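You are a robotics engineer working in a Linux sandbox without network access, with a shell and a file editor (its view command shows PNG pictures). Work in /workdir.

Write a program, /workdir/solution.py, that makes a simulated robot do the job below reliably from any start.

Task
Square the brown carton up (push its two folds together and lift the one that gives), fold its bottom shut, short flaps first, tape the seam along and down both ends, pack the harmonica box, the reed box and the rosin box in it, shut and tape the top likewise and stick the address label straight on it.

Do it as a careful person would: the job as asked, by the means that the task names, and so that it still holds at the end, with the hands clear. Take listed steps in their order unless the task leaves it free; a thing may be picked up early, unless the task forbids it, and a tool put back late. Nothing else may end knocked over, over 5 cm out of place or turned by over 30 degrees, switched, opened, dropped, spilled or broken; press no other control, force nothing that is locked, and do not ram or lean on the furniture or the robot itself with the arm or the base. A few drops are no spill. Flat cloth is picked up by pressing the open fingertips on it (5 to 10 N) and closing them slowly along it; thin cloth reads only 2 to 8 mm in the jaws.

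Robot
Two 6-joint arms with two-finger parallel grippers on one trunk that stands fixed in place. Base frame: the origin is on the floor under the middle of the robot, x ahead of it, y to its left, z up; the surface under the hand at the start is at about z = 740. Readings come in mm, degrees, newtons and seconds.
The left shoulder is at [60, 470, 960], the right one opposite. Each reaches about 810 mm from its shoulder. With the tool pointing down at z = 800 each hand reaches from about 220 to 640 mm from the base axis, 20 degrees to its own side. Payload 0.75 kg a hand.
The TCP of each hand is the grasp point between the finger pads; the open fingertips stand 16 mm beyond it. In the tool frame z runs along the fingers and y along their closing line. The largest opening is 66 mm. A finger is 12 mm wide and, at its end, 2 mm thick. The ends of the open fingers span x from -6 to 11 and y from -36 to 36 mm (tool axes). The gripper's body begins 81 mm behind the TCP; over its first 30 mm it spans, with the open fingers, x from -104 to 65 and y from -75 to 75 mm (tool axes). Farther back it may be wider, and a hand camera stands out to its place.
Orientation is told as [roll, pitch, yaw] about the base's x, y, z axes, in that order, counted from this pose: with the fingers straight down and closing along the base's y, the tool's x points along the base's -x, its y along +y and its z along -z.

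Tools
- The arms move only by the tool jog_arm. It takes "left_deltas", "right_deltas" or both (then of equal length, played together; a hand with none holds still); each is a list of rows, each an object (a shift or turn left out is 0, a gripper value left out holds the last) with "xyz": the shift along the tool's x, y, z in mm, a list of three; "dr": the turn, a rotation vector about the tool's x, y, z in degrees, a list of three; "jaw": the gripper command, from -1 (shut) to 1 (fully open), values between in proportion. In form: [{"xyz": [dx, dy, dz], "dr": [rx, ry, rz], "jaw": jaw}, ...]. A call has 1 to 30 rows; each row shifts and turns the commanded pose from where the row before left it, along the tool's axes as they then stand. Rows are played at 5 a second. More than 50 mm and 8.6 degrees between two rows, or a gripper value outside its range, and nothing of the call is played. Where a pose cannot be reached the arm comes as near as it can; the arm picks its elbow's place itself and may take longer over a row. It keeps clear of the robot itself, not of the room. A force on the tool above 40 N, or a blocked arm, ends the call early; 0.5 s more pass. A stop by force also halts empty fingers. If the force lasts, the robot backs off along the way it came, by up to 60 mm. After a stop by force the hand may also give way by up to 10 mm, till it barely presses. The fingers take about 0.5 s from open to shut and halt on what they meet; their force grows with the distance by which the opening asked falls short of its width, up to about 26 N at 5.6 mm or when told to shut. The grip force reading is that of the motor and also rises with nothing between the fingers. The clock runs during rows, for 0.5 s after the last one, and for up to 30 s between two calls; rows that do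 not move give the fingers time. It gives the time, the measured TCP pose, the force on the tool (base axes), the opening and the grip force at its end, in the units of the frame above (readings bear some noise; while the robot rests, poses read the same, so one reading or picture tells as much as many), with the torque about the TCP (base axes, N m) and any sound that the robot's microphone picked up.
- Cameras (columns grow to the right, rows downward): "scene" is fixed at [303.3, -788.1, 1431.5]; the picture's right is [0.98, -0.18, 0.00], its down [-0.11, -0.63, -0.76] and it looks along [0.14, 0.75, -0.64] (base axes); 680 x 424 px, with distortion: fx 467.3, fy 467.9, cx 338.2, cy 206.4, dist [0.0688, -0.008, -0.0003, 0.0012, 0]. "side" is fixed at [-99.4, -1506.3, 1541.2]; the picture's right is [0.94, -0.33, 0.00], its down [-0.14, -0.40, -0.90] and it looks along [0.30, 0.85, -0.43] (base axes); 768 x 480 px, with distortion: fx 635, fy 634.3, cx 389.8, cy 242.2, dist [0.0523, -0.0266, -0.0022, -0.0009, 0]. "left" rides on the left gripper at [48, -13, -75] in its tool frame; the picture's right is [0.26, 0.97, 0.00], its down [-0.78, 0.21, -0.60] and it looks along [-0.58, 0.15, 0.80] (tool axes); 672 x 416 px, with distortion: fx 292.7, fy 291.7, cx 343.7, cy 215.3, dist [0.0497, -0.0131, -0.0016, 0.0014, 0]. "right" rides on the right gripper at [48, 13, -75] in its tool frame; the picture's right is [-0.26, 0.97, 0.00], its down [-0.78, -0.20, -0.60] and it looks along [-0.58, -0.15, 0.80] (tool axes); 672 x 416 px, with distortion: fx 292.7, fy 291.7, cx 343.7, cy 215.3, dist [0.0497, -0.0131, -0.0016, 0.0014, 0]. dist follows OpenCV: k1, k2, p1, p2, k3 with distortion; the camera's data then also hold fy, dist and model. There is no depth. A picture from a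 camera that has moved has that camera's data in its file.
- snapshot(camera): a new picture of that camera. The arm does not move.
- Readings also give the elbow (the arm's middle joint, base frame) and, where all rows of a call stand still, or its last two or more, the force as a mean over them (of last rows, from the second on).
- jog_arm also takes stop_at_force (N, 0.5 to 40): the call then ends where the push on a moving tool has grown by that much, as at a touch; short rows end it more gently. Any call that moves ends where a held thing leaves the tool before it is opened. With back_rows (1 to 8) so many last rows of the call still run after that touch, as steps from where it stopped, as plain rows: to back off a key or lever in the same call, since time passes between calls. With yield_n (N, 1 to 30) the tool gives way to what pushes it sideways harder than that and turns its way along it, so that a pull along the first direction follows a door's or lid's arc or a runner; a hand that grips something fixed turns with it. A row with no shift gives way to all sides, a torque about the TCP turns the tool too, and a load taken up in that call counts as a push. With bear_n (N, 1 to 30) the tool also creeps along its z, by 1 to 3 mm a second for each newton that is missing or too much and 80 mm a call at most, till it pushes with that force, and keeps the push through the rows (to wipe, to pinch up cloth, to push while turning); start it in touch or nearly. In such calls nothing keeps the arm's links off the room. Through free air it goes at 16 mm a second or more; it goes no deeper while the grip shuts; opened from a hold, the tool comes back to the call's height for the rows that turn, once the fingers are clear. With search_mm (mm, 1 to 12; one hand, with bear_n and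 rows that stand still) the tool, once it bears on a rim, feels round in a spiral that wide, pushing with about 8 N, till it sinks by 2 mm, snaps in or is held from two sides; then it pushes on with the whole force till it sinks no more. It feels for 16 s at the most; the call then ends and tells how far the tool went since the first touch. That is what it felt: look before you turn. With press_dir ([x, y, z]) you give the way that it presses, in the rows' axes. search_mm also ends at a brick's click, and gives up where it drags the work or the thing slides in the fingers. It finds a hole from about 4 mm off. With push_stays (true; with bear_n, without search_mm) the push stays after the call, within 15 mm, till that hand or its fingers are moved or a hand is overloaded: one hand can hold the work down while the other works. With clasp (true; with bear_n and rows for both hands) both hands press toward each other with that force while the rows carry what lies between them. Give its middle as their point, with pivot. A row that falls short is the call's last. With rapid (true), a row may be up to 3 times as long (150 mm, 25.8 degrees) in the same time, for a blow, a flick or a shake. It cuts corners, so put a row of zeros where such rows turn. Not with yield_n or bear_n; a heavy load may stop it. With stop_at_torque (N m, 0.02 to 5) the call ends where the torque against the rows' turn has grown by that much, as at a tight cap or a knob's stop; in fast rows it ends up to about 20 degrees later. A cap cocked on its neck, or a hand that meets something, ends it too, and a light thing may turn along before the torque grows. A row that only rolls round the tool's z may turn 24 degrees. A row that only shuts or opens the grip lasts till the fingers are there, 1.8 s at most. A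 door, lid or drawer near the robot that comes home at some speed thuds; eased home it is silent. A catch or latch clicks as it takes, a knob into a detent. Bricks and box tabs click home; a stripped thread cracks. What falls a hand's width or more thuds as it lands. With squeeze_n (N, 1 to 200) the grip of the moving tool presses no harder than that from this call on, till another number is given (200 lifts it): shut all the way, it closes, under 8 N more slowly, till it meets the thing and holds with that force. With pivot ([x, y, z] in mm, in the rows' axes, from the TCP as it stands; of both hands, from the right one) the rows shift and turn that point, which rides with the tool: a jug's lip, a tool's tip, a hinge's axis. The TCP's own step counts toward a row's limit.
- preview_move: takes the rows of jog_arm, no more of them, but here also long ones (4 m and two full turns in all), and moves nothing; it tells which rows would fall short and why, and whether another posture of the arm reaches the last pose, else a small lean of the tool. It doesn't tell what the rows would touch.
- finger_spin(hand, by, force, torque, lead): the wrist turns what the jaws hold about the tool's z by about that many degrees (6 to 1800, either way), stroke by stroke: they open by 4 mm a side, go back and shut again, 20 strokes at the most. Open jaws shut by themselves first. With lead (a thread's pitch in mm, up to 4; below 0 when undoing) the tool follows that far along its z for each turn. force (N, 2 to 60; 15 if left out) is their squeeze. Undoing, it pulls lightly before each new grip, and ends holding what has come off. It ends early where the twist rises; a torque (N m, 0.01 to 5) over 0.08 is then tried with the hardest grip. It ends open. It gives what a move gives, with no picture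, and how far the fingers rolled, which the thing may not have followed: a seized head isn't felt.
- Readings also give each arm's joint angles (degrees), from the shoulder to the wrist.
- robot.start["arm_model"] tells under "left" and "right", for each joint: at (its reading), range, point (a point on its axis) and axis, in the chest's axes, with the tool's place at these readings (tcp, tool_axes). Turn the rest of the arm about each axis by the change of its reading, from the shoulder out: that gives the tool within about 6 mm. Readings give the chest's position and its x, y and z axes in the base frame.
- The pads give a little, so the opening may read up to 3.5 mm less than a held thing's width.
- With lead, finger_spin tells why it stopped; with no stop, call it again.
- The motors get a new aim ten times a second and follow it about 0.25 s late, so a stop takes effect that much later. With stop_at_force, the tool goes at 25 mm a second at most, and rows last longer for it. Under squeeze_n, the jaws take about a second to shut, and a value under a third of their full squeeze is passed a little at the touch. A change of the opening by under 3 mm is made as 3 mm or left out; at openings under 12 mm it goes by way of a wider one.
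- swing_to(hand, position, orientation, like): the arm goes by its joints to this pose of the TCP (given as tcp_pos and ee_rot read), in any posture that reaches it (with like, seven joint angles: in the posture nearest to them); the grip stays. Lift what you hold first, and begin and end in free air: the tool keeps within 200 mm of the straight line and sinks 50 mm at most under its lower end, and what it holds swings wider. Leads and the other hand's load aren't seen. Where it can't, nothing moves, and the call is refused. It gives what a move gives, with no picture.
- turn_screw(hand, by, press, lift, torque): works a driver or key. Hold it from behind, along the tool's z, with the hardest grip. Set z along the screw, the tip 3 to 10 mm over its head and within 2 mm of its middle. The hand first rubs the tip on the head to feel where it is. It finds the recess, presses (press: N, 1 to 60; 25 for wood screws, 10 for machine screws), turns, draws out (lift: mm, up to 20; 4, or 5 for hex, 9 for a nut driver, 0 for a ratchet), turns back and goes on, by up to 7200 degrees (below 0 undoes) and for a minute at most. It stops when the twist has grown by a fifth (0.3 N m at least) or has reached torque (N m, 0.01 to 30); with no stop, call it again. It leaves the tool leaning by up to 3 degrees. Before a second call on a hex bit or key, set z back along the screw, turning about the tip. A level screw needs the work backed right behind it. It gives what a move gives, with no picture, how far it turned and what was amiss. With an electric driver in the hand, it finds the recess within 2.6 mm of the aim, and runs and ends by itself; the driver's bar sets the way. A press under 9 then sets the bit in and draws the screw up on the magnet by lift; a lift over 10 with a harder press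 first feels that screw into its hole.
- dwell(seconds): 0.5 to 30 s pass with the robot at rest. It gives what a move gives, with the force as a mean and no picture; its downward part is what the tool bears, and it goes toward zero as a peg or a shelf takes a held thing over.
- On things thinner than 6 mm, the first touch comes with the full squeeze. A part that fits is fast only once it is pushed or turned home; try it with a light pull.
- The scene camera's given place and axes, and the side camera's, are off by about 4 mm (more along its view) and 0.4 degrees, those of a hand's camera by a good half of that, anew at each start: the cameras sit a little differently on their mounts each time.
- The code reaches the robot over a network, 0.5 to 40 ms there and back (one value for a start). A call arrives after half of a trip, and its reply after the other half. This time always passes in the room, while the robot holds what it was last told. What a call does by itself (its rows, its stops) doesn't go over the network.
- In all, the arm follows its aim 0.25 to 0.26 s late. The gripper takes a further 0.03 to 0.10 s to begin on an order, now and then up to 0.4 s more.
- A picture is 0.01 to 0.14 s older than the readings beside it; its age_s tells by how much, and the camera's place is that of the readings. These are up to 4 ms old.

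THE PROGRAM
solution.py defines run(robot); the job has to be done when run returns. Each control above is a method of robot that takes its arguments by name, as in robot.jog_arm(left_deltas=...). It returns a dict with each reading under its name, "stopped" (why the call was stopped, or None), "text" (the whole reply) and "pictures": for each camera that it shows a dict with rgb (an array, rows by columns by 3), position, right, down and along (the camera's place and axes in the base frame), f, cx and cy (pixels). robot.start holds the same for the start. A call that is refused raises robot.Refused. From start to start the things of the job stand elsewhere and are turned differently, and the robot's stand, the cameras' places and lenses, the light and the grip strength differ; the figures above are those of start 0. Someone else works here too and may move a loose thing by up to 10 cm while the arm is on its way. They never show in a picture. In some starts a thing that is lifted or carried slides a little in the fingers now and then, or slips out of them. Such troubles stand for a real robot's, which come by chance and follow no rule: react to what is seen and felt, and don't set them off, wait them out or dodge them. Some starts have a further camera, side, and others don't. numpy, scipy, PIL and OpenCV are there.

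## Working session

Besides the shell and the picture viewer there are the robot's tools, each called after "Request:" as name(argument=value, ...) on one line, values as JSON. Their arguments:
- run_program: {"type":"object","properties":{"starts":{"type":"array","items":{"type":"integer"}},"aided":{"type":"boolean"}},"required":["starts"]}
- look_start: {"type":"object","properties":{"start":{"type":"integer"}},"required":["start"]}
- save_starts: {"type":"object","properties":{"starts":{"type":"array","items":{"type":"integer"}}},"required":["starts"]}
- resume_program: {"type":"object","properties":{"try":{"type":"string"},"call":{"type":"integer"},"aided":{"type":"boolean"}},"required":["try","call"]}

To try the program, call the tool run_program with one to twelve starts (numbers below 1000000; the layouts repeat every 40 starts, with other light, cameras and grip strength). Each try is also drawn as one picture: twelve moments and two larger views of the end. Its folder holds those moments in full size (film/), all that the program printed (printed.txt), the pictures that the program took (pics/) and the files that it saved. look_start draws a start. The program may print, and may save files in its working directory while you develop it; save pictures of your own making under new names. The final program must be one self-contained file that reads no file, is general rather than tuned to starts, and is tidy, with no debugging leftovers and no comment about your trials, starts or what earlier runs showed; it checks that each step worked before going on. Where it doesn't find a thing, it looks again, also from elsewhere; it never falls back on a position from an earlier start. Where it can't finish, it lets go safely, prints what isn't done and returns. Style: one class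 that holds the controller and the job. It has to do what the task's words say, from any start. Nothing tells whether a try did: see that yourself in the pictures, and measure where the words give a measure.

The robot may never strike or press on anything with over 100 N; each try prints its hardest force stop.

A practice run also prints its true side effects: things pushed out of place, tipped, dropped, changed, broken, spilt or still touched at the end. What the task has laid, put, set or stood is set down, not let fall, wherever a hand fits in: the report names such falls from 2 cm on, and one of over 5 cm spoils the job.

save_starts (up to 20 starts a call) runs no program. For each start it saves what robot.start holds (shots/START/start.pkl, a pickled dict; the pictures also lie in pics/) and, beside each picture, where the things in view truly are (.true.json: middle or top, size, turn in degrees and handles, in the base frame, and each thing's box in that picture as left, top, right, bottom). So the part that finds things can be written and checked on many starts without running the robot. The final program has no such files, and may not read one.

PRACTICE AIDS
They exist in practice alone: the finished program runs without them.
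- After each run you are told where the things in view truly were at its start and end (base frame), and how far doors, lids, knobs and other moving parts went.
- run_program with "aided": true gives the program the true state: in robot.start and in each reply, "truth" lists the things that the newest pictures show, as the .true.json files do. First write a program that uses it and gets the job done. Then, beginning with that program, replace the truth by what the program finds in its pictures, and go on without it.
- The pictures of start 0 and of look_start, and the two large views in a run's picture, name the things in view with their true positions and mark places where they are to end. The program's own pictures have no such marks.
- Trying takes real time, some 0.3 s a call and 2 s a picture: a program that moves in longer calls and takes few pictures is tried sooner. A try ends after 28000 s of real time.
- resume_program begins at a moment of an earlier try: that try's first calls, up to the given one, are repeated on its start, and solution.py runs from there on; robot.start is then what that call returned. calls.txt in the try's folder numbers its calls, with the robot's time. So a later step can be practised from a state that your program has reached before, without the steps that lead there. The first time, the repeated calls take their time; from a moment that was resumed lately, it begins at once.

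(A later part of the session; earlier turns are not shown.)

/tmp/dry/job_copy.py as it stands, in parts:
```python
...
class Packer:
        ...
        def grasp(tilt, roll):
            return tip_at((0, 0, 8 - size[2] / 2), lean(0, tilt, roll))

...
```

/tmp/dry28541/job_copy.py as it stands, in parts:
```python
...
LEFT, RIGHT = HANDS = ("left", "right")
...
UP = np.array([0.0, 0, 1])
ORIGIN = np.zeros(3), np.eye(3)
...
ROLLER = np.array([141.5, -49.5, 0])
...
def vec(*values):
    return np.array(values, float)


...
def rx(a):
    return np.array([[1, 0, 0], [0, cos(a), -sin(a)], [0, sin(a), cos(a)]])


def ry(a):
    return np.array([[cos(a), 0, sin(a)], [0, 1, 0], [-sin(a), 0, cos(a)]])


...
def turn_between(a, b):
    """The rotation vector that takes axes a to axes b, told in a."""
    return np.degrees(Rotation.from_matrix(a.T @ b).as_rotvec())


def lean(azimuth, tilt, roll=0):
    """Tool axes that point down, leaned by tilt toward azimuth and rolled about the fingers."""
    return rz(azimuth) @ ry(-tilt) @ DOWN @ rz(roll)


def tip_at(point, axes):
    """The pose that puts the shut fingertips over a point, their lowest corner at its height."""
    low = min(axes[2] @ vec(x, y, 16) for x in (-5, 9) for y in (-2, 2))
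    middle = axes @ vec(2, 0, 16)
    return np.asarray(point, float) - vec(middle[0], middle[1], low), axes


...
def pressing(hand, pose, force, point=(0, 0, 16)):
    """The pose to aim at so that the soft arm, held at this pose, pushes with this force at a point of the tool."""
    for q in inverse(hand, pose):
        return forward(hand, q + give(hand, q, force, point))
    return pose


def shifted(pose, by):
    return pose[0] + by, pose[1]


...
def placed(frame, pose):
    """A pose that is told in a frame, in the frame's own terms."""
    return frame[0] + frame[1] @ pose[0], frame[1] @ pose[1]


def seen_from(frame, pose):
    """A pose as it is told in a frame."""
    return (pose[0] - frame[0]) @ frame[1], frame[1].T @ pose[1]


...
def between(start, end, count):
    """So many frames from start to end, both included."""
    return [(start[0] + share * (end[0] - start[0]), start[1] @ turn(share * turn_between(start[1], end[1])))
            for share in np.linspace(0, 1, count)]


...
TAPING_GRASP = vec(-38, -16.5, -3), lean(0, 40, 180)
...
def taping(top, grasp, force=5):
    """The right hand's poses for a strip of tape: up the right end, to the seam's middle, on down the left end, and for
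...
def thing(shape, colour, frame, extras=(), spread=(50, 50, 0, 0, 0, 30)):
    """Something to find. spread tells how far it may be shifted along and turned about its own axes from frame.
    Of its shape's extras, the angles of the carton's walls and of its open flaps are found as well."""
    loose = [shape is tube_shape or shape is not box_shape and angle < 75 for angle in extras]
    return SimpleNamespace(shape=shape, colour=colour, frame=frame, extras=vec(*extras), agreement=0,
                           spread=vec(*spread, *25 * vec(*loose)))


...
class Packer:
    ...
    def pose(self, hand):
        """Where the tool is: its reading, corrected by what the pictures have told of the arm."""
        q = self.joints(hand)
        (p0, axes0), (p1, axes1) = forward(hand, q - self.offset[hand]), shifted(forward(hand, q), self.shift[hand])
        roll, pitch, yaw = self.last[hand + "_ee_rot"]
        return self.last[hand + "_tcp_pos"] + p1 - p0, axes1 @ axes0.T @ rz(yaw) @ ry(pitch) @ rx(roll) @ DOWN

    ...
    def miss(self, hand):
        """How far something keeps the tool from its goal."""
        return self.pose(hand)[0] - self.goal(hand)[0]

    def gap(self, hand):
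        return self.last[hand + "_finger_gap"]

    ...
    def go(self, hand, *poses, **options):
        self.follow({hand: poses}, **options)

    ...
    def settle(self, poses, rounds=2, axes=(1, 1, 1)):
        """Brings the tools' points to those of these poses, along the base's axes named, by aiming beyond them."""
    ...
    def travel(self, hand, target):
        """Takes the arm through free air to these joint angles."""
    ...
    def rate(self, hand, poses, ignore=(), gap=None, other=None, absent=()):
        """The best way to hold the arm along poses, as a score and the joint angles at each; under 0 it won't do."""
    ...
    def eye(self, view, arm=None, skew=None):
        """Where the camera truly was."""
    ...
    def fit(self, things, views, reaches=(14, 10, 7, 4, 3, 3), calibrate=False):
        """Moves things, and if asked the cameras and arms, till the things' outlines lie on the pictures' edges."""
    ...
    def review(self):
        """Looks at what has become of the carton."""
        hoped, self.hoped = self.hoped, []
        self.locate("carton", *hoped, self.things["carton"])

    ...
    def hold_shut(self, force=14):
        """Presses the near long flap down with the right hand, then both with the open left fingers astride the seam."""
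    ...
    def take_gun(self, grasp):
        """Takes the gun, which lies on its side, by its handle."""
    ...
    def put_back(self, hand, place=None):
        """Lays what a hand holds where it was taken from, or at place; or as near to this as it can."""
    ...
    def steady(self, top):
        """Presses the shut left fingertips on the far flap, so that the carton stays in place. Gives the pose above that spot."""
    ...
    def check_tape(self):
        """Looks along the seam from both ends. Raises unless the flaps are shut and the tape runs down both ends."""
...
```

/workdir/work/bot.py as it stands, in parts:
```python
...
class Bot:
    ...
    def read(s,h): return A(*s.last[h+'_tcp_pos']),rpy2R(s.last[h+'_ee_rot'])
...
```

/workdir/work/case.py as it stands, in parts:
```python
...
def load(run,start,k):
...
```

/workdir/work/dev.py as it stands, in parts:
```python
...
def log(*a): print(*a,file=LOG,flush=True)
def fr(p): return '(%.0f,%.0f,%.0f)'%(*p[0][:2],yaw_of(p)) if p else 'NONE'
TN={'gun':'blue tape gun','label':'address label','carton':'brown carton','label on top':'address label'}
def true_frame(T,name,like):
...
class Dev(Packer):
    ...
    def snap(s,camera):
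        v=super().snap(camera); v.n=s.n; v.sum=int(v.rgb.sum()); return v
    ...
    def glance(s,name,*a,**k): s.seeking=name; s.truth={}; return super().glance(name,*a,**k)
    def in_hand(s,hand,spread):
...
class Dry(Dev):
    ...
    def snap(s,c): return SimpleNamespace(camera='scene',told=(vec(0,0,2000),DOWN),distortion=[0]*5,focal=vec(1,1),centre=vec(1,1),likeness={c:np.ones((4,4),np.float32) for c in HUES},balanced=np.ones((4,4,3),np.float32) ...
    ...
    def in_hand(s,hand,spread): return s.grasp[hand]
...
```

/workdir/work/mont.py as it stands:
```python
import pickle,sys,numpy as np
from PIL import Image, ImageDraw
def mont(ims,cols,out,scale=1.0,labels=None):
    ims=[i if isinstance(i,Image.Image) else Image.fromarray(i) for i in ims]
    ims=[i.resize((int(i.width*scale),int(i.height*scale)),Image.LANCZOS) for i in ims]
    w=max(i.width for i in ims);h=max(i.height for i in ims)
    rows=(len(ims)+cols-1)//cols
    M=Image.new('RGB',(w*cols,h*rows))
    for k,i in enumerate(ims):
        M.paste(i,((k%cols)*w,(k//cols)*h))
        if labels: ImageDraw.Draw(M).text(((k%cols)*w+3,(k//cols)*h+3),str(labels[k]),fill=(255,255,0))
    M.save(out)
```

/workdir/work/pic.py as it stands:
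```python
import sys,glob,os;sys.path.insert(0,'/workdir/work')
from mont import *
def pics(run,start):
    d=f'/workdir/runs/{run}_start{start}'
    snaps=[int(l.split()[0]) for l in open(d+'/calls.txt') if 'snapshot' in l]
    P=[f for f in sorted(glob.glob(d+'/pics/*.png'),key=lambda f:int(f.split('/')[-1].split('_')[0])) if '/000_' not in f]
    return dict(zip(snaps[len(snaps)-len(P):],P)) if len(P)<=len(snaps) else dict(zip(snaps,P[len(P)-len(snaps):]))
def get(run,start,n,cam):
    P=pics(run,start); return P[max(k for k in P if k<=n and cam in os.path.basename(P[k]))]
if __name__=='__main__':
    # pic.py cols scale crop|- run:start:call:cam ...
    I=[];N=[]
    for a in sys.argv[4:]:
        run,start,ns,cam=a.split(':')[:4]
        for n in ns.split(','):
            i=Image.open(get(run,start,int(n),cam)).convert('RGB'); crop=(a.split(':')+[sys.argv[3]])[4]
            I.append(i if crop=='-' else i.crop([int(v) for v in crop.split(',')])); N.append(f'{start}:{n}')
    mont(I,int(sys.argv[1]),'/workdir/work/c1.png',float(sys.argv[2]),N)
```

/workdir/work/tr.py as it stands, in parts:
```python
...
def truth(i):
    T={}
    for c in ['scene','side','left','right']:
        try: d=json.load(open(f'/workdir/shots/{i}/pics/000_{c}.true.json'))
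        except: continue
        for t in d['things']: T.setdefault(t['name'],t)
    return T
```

View /workdir/work/c1.png

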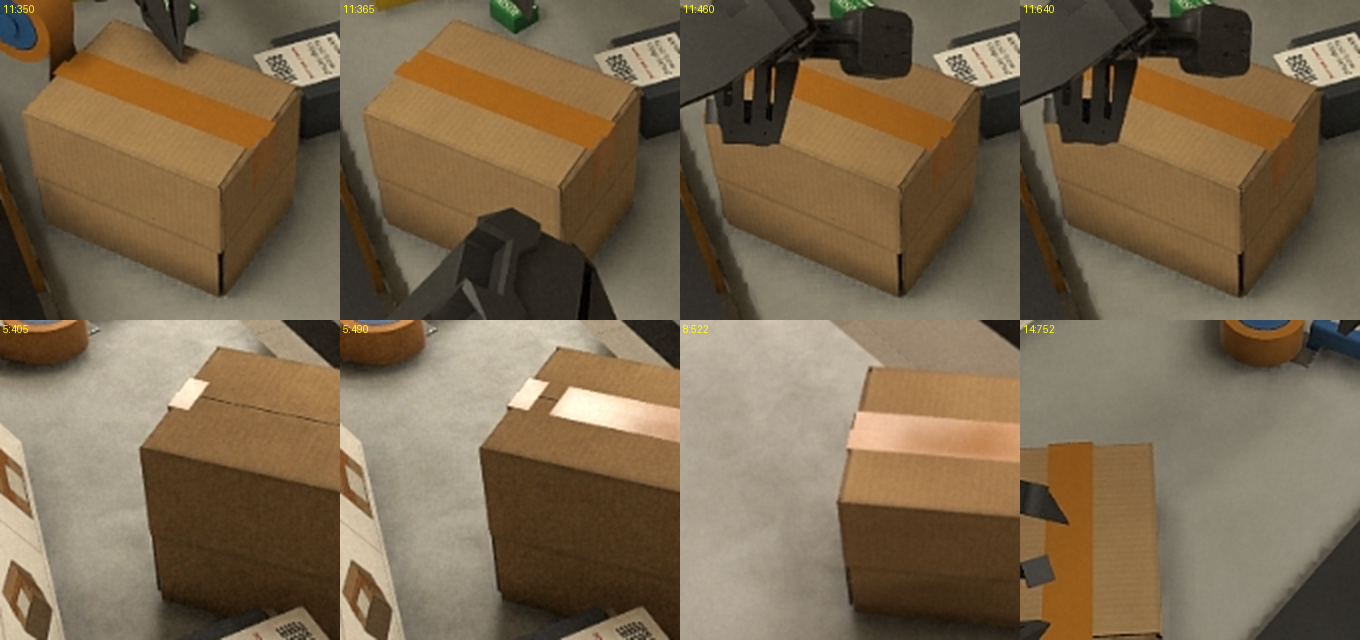

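```bash
cd /workdir; cat >> work/dev.py <<'E'
def resumed(robot,cls=Dev,runs='05*'):
    """the Dev whose saved state matches this moment"""
    st=robot.start
    for f in sorted(glob.glob(f'/workdir/runs/{runs}/log.txt'))[::-1]:
        for k,t in re.findall(r'== (s\d+) #\d+ t=(\d+)',open(f).read()):
            if abs(float(t)-st['clock'])<40:
                p=os.path.dirname(f)+'/'+k+'.pkl'; l=pickle.load(open(p,'rb'))['last']
                if max(np.abs(vec(*l[h+'_joint angles'])-st[h+'_joint angles']).max() for h in HANDS)<.35 and max(abs(l[h+'_finger_gap']-st[h+'_finger_gap']) for h in HANDS)<1 and abs(l['clock']-st['clock'])<25:
                    log('resuming',p); b=cls(robot,p); b.fix=False; return b
    raise Exception('no state')
E
cat > work/tx.py <<'E'
from dev import *
class TX(Dev):
    def probe(s,top,tag):
        heard=list(s.heard); known=s.things['gun']; P=s.pose(RIGHT); nominal=placed(P,seen_from(s.g,ORIGIN))
        held=thing(gun_shape,'blue',nominal,(),(5,3,5,2,6,10)); s.truth={}
        s.fit([held],[s.snap(c) for c in s.skew if c!=LEFT]); d=seen_from(nominal,held.frame); f=seen_from(top,held.frame); t=s.truth.get('blue tape gun',{})
        r=f[0]+f[1]@ROLLER; pitch=np.degrees(np.arctan2(-f[1][2,0],f[1][0,0])); ax=f[1][:,2]
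        log('%-22s'%tag,'roller',r.round(),'p%.0f'%pitch,'flat x%.1f z%.1f'%tuple(np.degrees(ax[[0,2]])),'give',turn_between(np.eye(3),d[1]),'slid',(placed(d,(s.g[0],np.eye(3)))[0]-s.g[0]).round(),'g%.1f'%s.gap(RIGHT),'e',(s.miss(RIGHT)@top[1]).round(),'T',t.get('tilt'),heard,'a%.1f'%held.agreement); s.heard=[]
    def rolling(s,top,x,z,pitch,along=0,down=0):
        axes=ry(pitch)@rx(90); pose=placed(placed(top,(vec(x,0,z)-axes@ROLLER,axes)),s.g)
        return pressing(RIGHT,pose,top[1]@vec(along,0,-down),(ROLLER-s.g[0])@s.g[1])
    def begin(s):
        top=s.hold_shut(); s.take_gun(TAPING_GRASP)
        score,path=s.rate(RIGHT,[p for st in taping(top,s.grasp[RIGHT]) for p in st],('carton',)); s.travel(RIGHT,path[0])
        s.g=between(s.grasp[RIGHT],s.in_hand(RIGHT,(5,1,5,1,6,1)),6)[4]; s.top=s.glance('carton'); return s.top
    def steps(s,top,L,step=6):
        for w in L:
            s.go(RIGHT,s.rolling(top,*w),step=step); s.probe(top,str(w).replace(' ',''))
    def swap(s,top):
        s.go(LEFT,shifted(s.pose(LEFT),15*UP),placed(top,tip_at((-130,30,60),lean(-10,45,0))),step=10); return s.steady(top)
E
cat > solution.py <<'E'
import sys; sys.path.insert(0,'/workdir/work')
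from tx import *
def run(robot):
    b=resumed(robot,TX); top=b.begin(); e=134.5
    p=b.rolling(top,e+30,-47,88); b.go(RIGHT,p); b.settle({RIGHT:p}); b.probe(top,'free')
    b.steps(top,[(e,-47,88),(e,-47,88,-2),(e,-37,88,-2),(e,-27,88,-3.5),(e,-17,88,-5),(e-4,-5,88,-5),(e,4,86,-2.5),(e-7,15,84),(111,14,80,0,3),(98,14,80,0,7),(55,14,80,0,7),(5,14,80,0,7)])
    above=b.swap(top)
    b.steps(top,[(-50,14,73,0,7),(-103,14,66,0,7),(-127,13,56,0,3),(-e-9,6,45),(-e-7,-6,36),(9-e,-10,31,5.5),(9-e,-29,31,5.5),(9-e,-48,31,5.5),(-e-2,-48,48),(-e-10,-48,66),(-e-60,-40,70),(-e-60,50,70)])
    b.go(LEFT,above,step=10); b.put_back(RIGHT); b.review()
    try: b.check_tape()
    except RuntimeError as t: log(t)
E
```

```text
(no output)
```

Request:
resume_program(try="059_start11", call=293, aided=true)

```text
start 11: the program ran to its end; ended at 756 s after 171 calls; force stops 0; side effects: none; picture: runs/060_start11/film.png
truly, at the start (base frame, mm): brown carton middle [352.0, -204.0, 742.0], turned -68.0 degrees; harmonica box middle [310.0, 237.0, 755.0], turned 143.0 degrees; brown carton inside top [311.0, -221.0, 828.0], turned -68.0 degrees; reed box middle [352.0, 98.0, 753.0], turned -104.0 degrees; rosin box middle [500.0, 210.0, 754.0], turned 110.0 degrees; address label middle [594.0, -19.0, 815.0], turned -91.0 degrees; brown carton back wall middle [417.0, -361.0, 752.0], turned to 178.0 degrees (shut 90.0, open 0.0); brown carton back top flap middle [504.0, -326.0, 752.0], turned to 0.0 degrees (shut 90.0, open 0.0); brown carton left wall middle [339.0, -172.0, 749.0], turned to 2.0 degrees (shut 90.0, open 0.0); brown carton front top flap middle [439.0, -168.0, 742.0], turned to 0.0 degrees (shut 90.0, open 0.0); brown carton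 left top flap middle [422.0, -137.0, 749.0], turned to 0.0 degrees (shut 90.0, open 0.0); brown carton right wall middle [430.0, -394.0, 745.0], turned to 2.0 degrees (shut 90.0, open 0.0); brown carton back bottom flap middle [330.0, -397.0, 752.0], turned to 0.0 degrees (shut 90.0, open 0.0); brown carton right top flap middle [513.0, -360.0, 745.0], turned to -0.0 degrees (shut 90.0, open 0.0); brown carton front bottom flap middle [265.0, -240.0, 742.0], turned to 0.0 degrees (shut 90.0, open 0.0); brown carton left bottom flap middle [256.0, -206.0, 749.0], turned to 0.0 degrees (shut 90.0, open 0.0)
truly, at the end (base frame, mm): brown carton middle [299.0, -176.0, 876.0], turned -51.0 degrees; harmonica box middle [482.0, 311.0, 755.0], turned -179.0 degrees; brown carton inside top [366.0, -121.0, 921.0], turned -51.0 degrees; reed box middle [367.0, 323.0, 753.0], turned -180.0 degrees; rosin box middle [500.0, 210.0, 754.0], turned 110.0 degrees; address label middle [594.0, -19.0, 815.0], turned -91.0 degrees; brown carton left bottom flap middle [317.0, -63.0, 923.0], turned to 90.1 degrees (shut 90.0, open 0.0); brown carton left wall middle [291.0, -29.0, 876.0], turned to 88.1 degrees (shut 90.0, open 0.0); brown carton back bottom flap middle [403.0, -98.0, 927.0], turned to 90.3 degrees (shut 90.0, open 0.0); brown carton front bottom flap middle [332.0, -149.0, 927.0], turned to 90.2 degrees (shut 90.0, open 0.0); brown carton back wall middle [437.0, -71.0, 876.0], turned to 91.9 degrees (shut 90.0, open 0.0); brown carton left top flap middle [291.0, -29.0, 787.0], turned to -0.0 degrees (shut 90.0, open 0.0); brown carton right bottom flap middle [418.0, -184.0, 923.0], turned to 90.2 degrees (shut 90.0, open 0.0); brown carton back top flap middle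 [436.0, -71.0, 783.0], turned to 0.5 degrees (shut 90.0, open 0.0); brown carton right wall middle [445.0, -218.0, 876.0], turned to 88.1 degrees (shut 90.0, open 0.0); brown carton front top flap middle [300.0, -175.0, 783.0], turned to 1.6 degrees (shut 90.0, open 0.0)
truly, parts that move: brown carton back wall turns from 90 (shut) to 0 (open) degrees: 178 at the start, 45 to 178 on the way, 91.9 at the end; brown carton back top flap turns from 90 (shut) to 0 (open) degrees: 0 at the start, 0 to 4 on the way, 0.5 at the end; brown carton left wall turns from 90 (shut) to 0 (open) degrees: 2 at the start, 2 to 135 on the way, 88.1 at the end; brown carton front top flap turns from 90 (shut) to 0 (open) degrees: 0 at the start, -1.7 to 1.9 on the way, 1.6 at the end; brown carton left top flap turns from 90 (shut) to 0 (open) degrees: 0 at the start, 0 to 0 on the way, -0 at the end; brown carton right wall turns from 90 (shut) to 0 (open) degrees: 2 at the start, 2 to 135 on the way, 88.1 at the end; brown carton back bottom flap turns from 90 (shut) to 0 (open) degrees: 0 at the start, -3.9 to 90.3 on the way, 90.3 at the end; brown carton right top flap turns from 90 (shut) to 0 (open) degrees: -0 at the start, -0 to -0 on the way, -0 at the end
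```

```bash
cd /workdir; grep -E "roller|tape|in_hand" runs/060_start11/log.txt | sed 's/  */ /g; s/\. / /g; s/\.\]/]/g; s/\[ /[/g' | cut -c1-190
```

```text
 case27 in_hand gun shift [2.2 0.8 -5.3] turn [0.6 12.5 1.2] fit [504.8 -287.6 1023.4] tilt 102.4 pitch 77.0 truth {'centre': [505.0, -284.0, 1024.0], 'yaw': 26.0, 'tilt': 102}
free roller [166 11 -49] p88 flat x0.6 z-4.3 give [-1.2 3.9 0.5] slid [-0 -0 2] g21.8 e [2 0 2] T 93 [] a0.7
(134.5,-47,88) roller [142 10 -47] p87 flat x0.2 z-3.7 give [-0.9 3.5 0.7] slid [-0 -1 1] g21.8 e [5 -0 0] T 93 [] a0.7
(134.5,-47,88,-2) roller [142 9 -48] p87 flat x-0.3 z-3.1 give [-0.6 2.8 1.2] slid [1 -0 1] g21.8 e [11 -1 1] T 93 [] a0.7
(134.5,-37,88,-2) roller [142 9 -39] p86 flat x-0.1 z-3.1 give [-0.6 3.2 1.5] slid [1 -1 1] g21.8 e [11 -1 0] T 92 [] a0.7
(134.5,-27,88,-3.5) roller [141 9 -30] p87 flat x0.4 z-3.2 give [-1 3.5 1.6] slid [0 -0 1] g22.1 e [15 -1 -1] T 92 [] a0.7
(134.5,-17,88,-5) roller [140 10 -19] p86 flat x0.2 z-3.5 give [-1 3.8 2.9] slid [0 -1 2] g22.1 e [16 -1 0] T 92 ['rip'] a0.7
(130.5,-5,88,-5) roller [142 9 -10] p84 flat x-0.5 z-2.8 give [-0.1 3 4.5] slid [1 -1 1] g22.4 e [18 -1 -1] T 92 ['rip'] a0.7
(134.5,4,86,-2.5) roller [139 10 2] p83 flat x-0.1 z-3.1 give [-0.1 2.9 4 ] slid [1 -0 1] g22.4 e [4 -0 0] T 93 [] a0.6
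(127.5,15,84) roller [131 11 13] p83 flat x0.9 z-4.2 give [-0.8 4.2 0.8] slid [1 -0 2] g21.8 e [2 0 -1] T 92 [] a0.7
(111,14,80,0,3) roller [118 9 13] p78 flat x0.1 z-2.9 give [-0.1 2.6 1.5] slid [2 -1 0] g21.8 e [3 -0 8] T 93 ['rip'] a0.7
(98,14,80,0,7) roller [107 12 14] p79 flat x1.1 z-4.3 give [-0.9 3.9 0.7] slid [1 -0 2] g21.8 e [5 1 17] T 92 [] a0.7
(55,14,80,0,7) roller [62 9 14] p79 flat x1.4 z-3.3 give [-1.4 3.2 0.5] slid [0 -1 2] g21.8 e [5 1 16] T 92 ['rip'] a0.7
(5,14,80,0,7) roller [13 9 14] p79 flat x1.0 z-2.8 give [-1.3 2.4 0.5] slid [1 0 2] g21.8 e [5 2 16] T 92 ['rip', 'rip'] a0.6
(-50,14,73,0,7) roller [-45 6 14] p73 flat x1.4 z-1.7 give [-1.3 1.7 0.4] slid [1 -0 1] g21.8 e [5 2 16] T 91 ['rip', 'rip'] a0.6
(-103,14,66,0,7) roller [-96 5 15] p65 flat x0.5 z-0.8 give [-0.9 0.5 1 ] slid [2 -1 -0] g21.8 e [7 2 17] T 91 ['rip'] a0.6
(-127,13,56,0,3) roller [-127 0 10] p56 flat x0.9 z-0.2 give [-1.1 0.6 0.7] slid [2 -0 0] g21.8 e [1 -1 6] T 90 ['rip'] a0.6
(-143.5,6,45) roller [-142 1 9] p46 flat x0.7 z-0.3 give [-1.2 0.4 0.4] slid [2 -0 -0] g21.8 e [2 -2 6] T 91 [] a0.6
(-141.5,-6,36) roller [-139 -0 -3] p37 flat x0.4 z0.1 give [-1.2 -0.2 0.4] slid [2 -1 -0] g21.8 e [3 -1 7] T 91 [] a0.6
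(-125.5,-10,31,5.5) roller [-132 5 -22] p37 flat x1.0 z0.0 give [-1.3 0.8 -5.2] slid [2 0 1] g23.0 e [-13 -8 3] T 91 [] a0.6
(-125.5,-29,31,5.5) roller [-131 4 -45] p37 flat x0.2 z0.3 give [-1 0.1 -6.2] slid [4 -0 0] g23.4 e [-13 -7 1] T 90 [] a0.6
(-125.5,-48,31,5.5) roller [-133 5 -68] p38 flat x1.6 z0.9 give [-2 0.9 -6.9] slid [3 0 1] g23.4 e [-13 -6 -2] T 90 [] a0.7
(-136.5,-48,48) roller [-155 3 -61] p55 flat x1.2 z-0.5 give [-1.2 0.6 -6.5] slid [4 1 0] g23.4 e [-3 0 -0] T 91 [] a0.6
(-144.5,-48,66) roller [-166 4 -55] p73 flat x1.1 z-0.8 give [-0.9 0.6 -6.4] slid [3 1 0] g23.4 e [-2 1 -0] T 91 [] a0.6
(-194.5,-40,70) roller [-215 3 -40] p77 flat x0.7 z-1.2 give [-1 0.8 -6.2] slid [4 1 0] g23.4 e [1 -1 6] T 91 ['snap'] a0.7
(-194.5,50,70) roller [-213 3 51] p77 flat x1.1 z-1.4 give [-1.4 1 -6.2] slid [3 1 0] g23.4 e [2 -2 6] T 91 [] a0.7
 tape left [75.5 76.6] [41.9 43.1]
 tape left [45 45.7] [45.9 46.7]
the tape is missing at the left end
```

```bash
cd /workdir/work; python3 - <<'E'
import sys; sys.path.insert(0,'/workdir/work')
from pic import *
P=pics('060',11); ks=sorted(P); print([(k,os.path.basename(P[k])) for k in ks][-45:-25])
E
python3 pic.py 2 2 - 059:11:350:side:150,60,500,330 059:29:650:side:150,60,500,330; grep -n "second" ../runs/059_start29/log.txt | cut -c1-40
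```

```text
[(387, '429_scene.png'), (388, '430_right.png'), (389, '431_side.png'), (395, '437_scene.png'), (396, '438_right.png'), (397, '439_side.png'), (399, '441_scene.png'), (400, '442_right.png'), (401, '443_side.png'), (403, '445_scene.png'), (404, '446_right.png'), (405, '447_side.png'), (407, '449_scene.png'), (408, '450_right.png'), (409, '451_side.png'), (411, '453_scene.png'), (412, '454_right.png'), (413, '455_side.png'), (415, '457_scene.png'), (416, '458_right.png')]
130:second #337 L p[419 -63 944] e[ 3 -7
256:second #643 L p[417 -64 856] e[  5 -
```

View /workdir/work/c1.png

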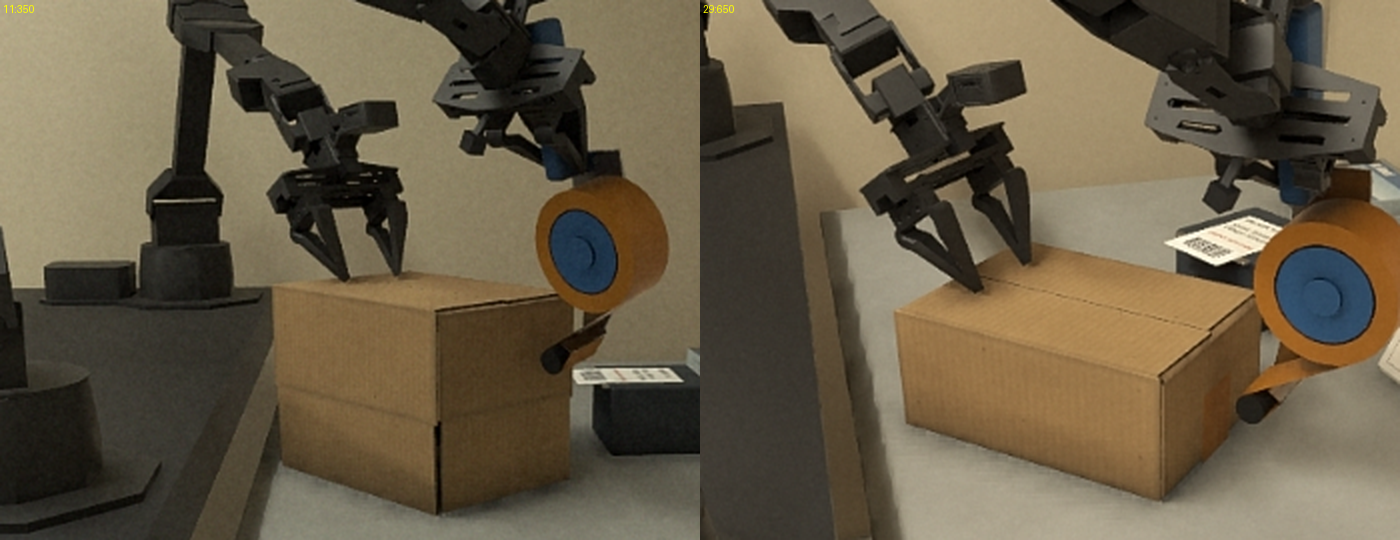

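```bash
cd /workdir; wc -l work/src/*
```

```text
    53 work/src/00_head.py
   238 work/src/10_geom.py
   119 work/src/11_moves.py
   153 work/src/12_shapes.py
   312 work/src/20_ctl.py
   127 work/src/30_see.py
   170 work/src/35_survey.py
   154 work/src/40_plan.py
    67 work/src/50_square.py
    34 work/src/52_stand.py
    61 work/src/55_clasp.py
   135 work/src/58_pack.py
    92 work/src/60_fold.py
   105 work/src/70_tape.py
   102 work/src/80_label.py
   119 work/src/90_job.py
  2041 total
```

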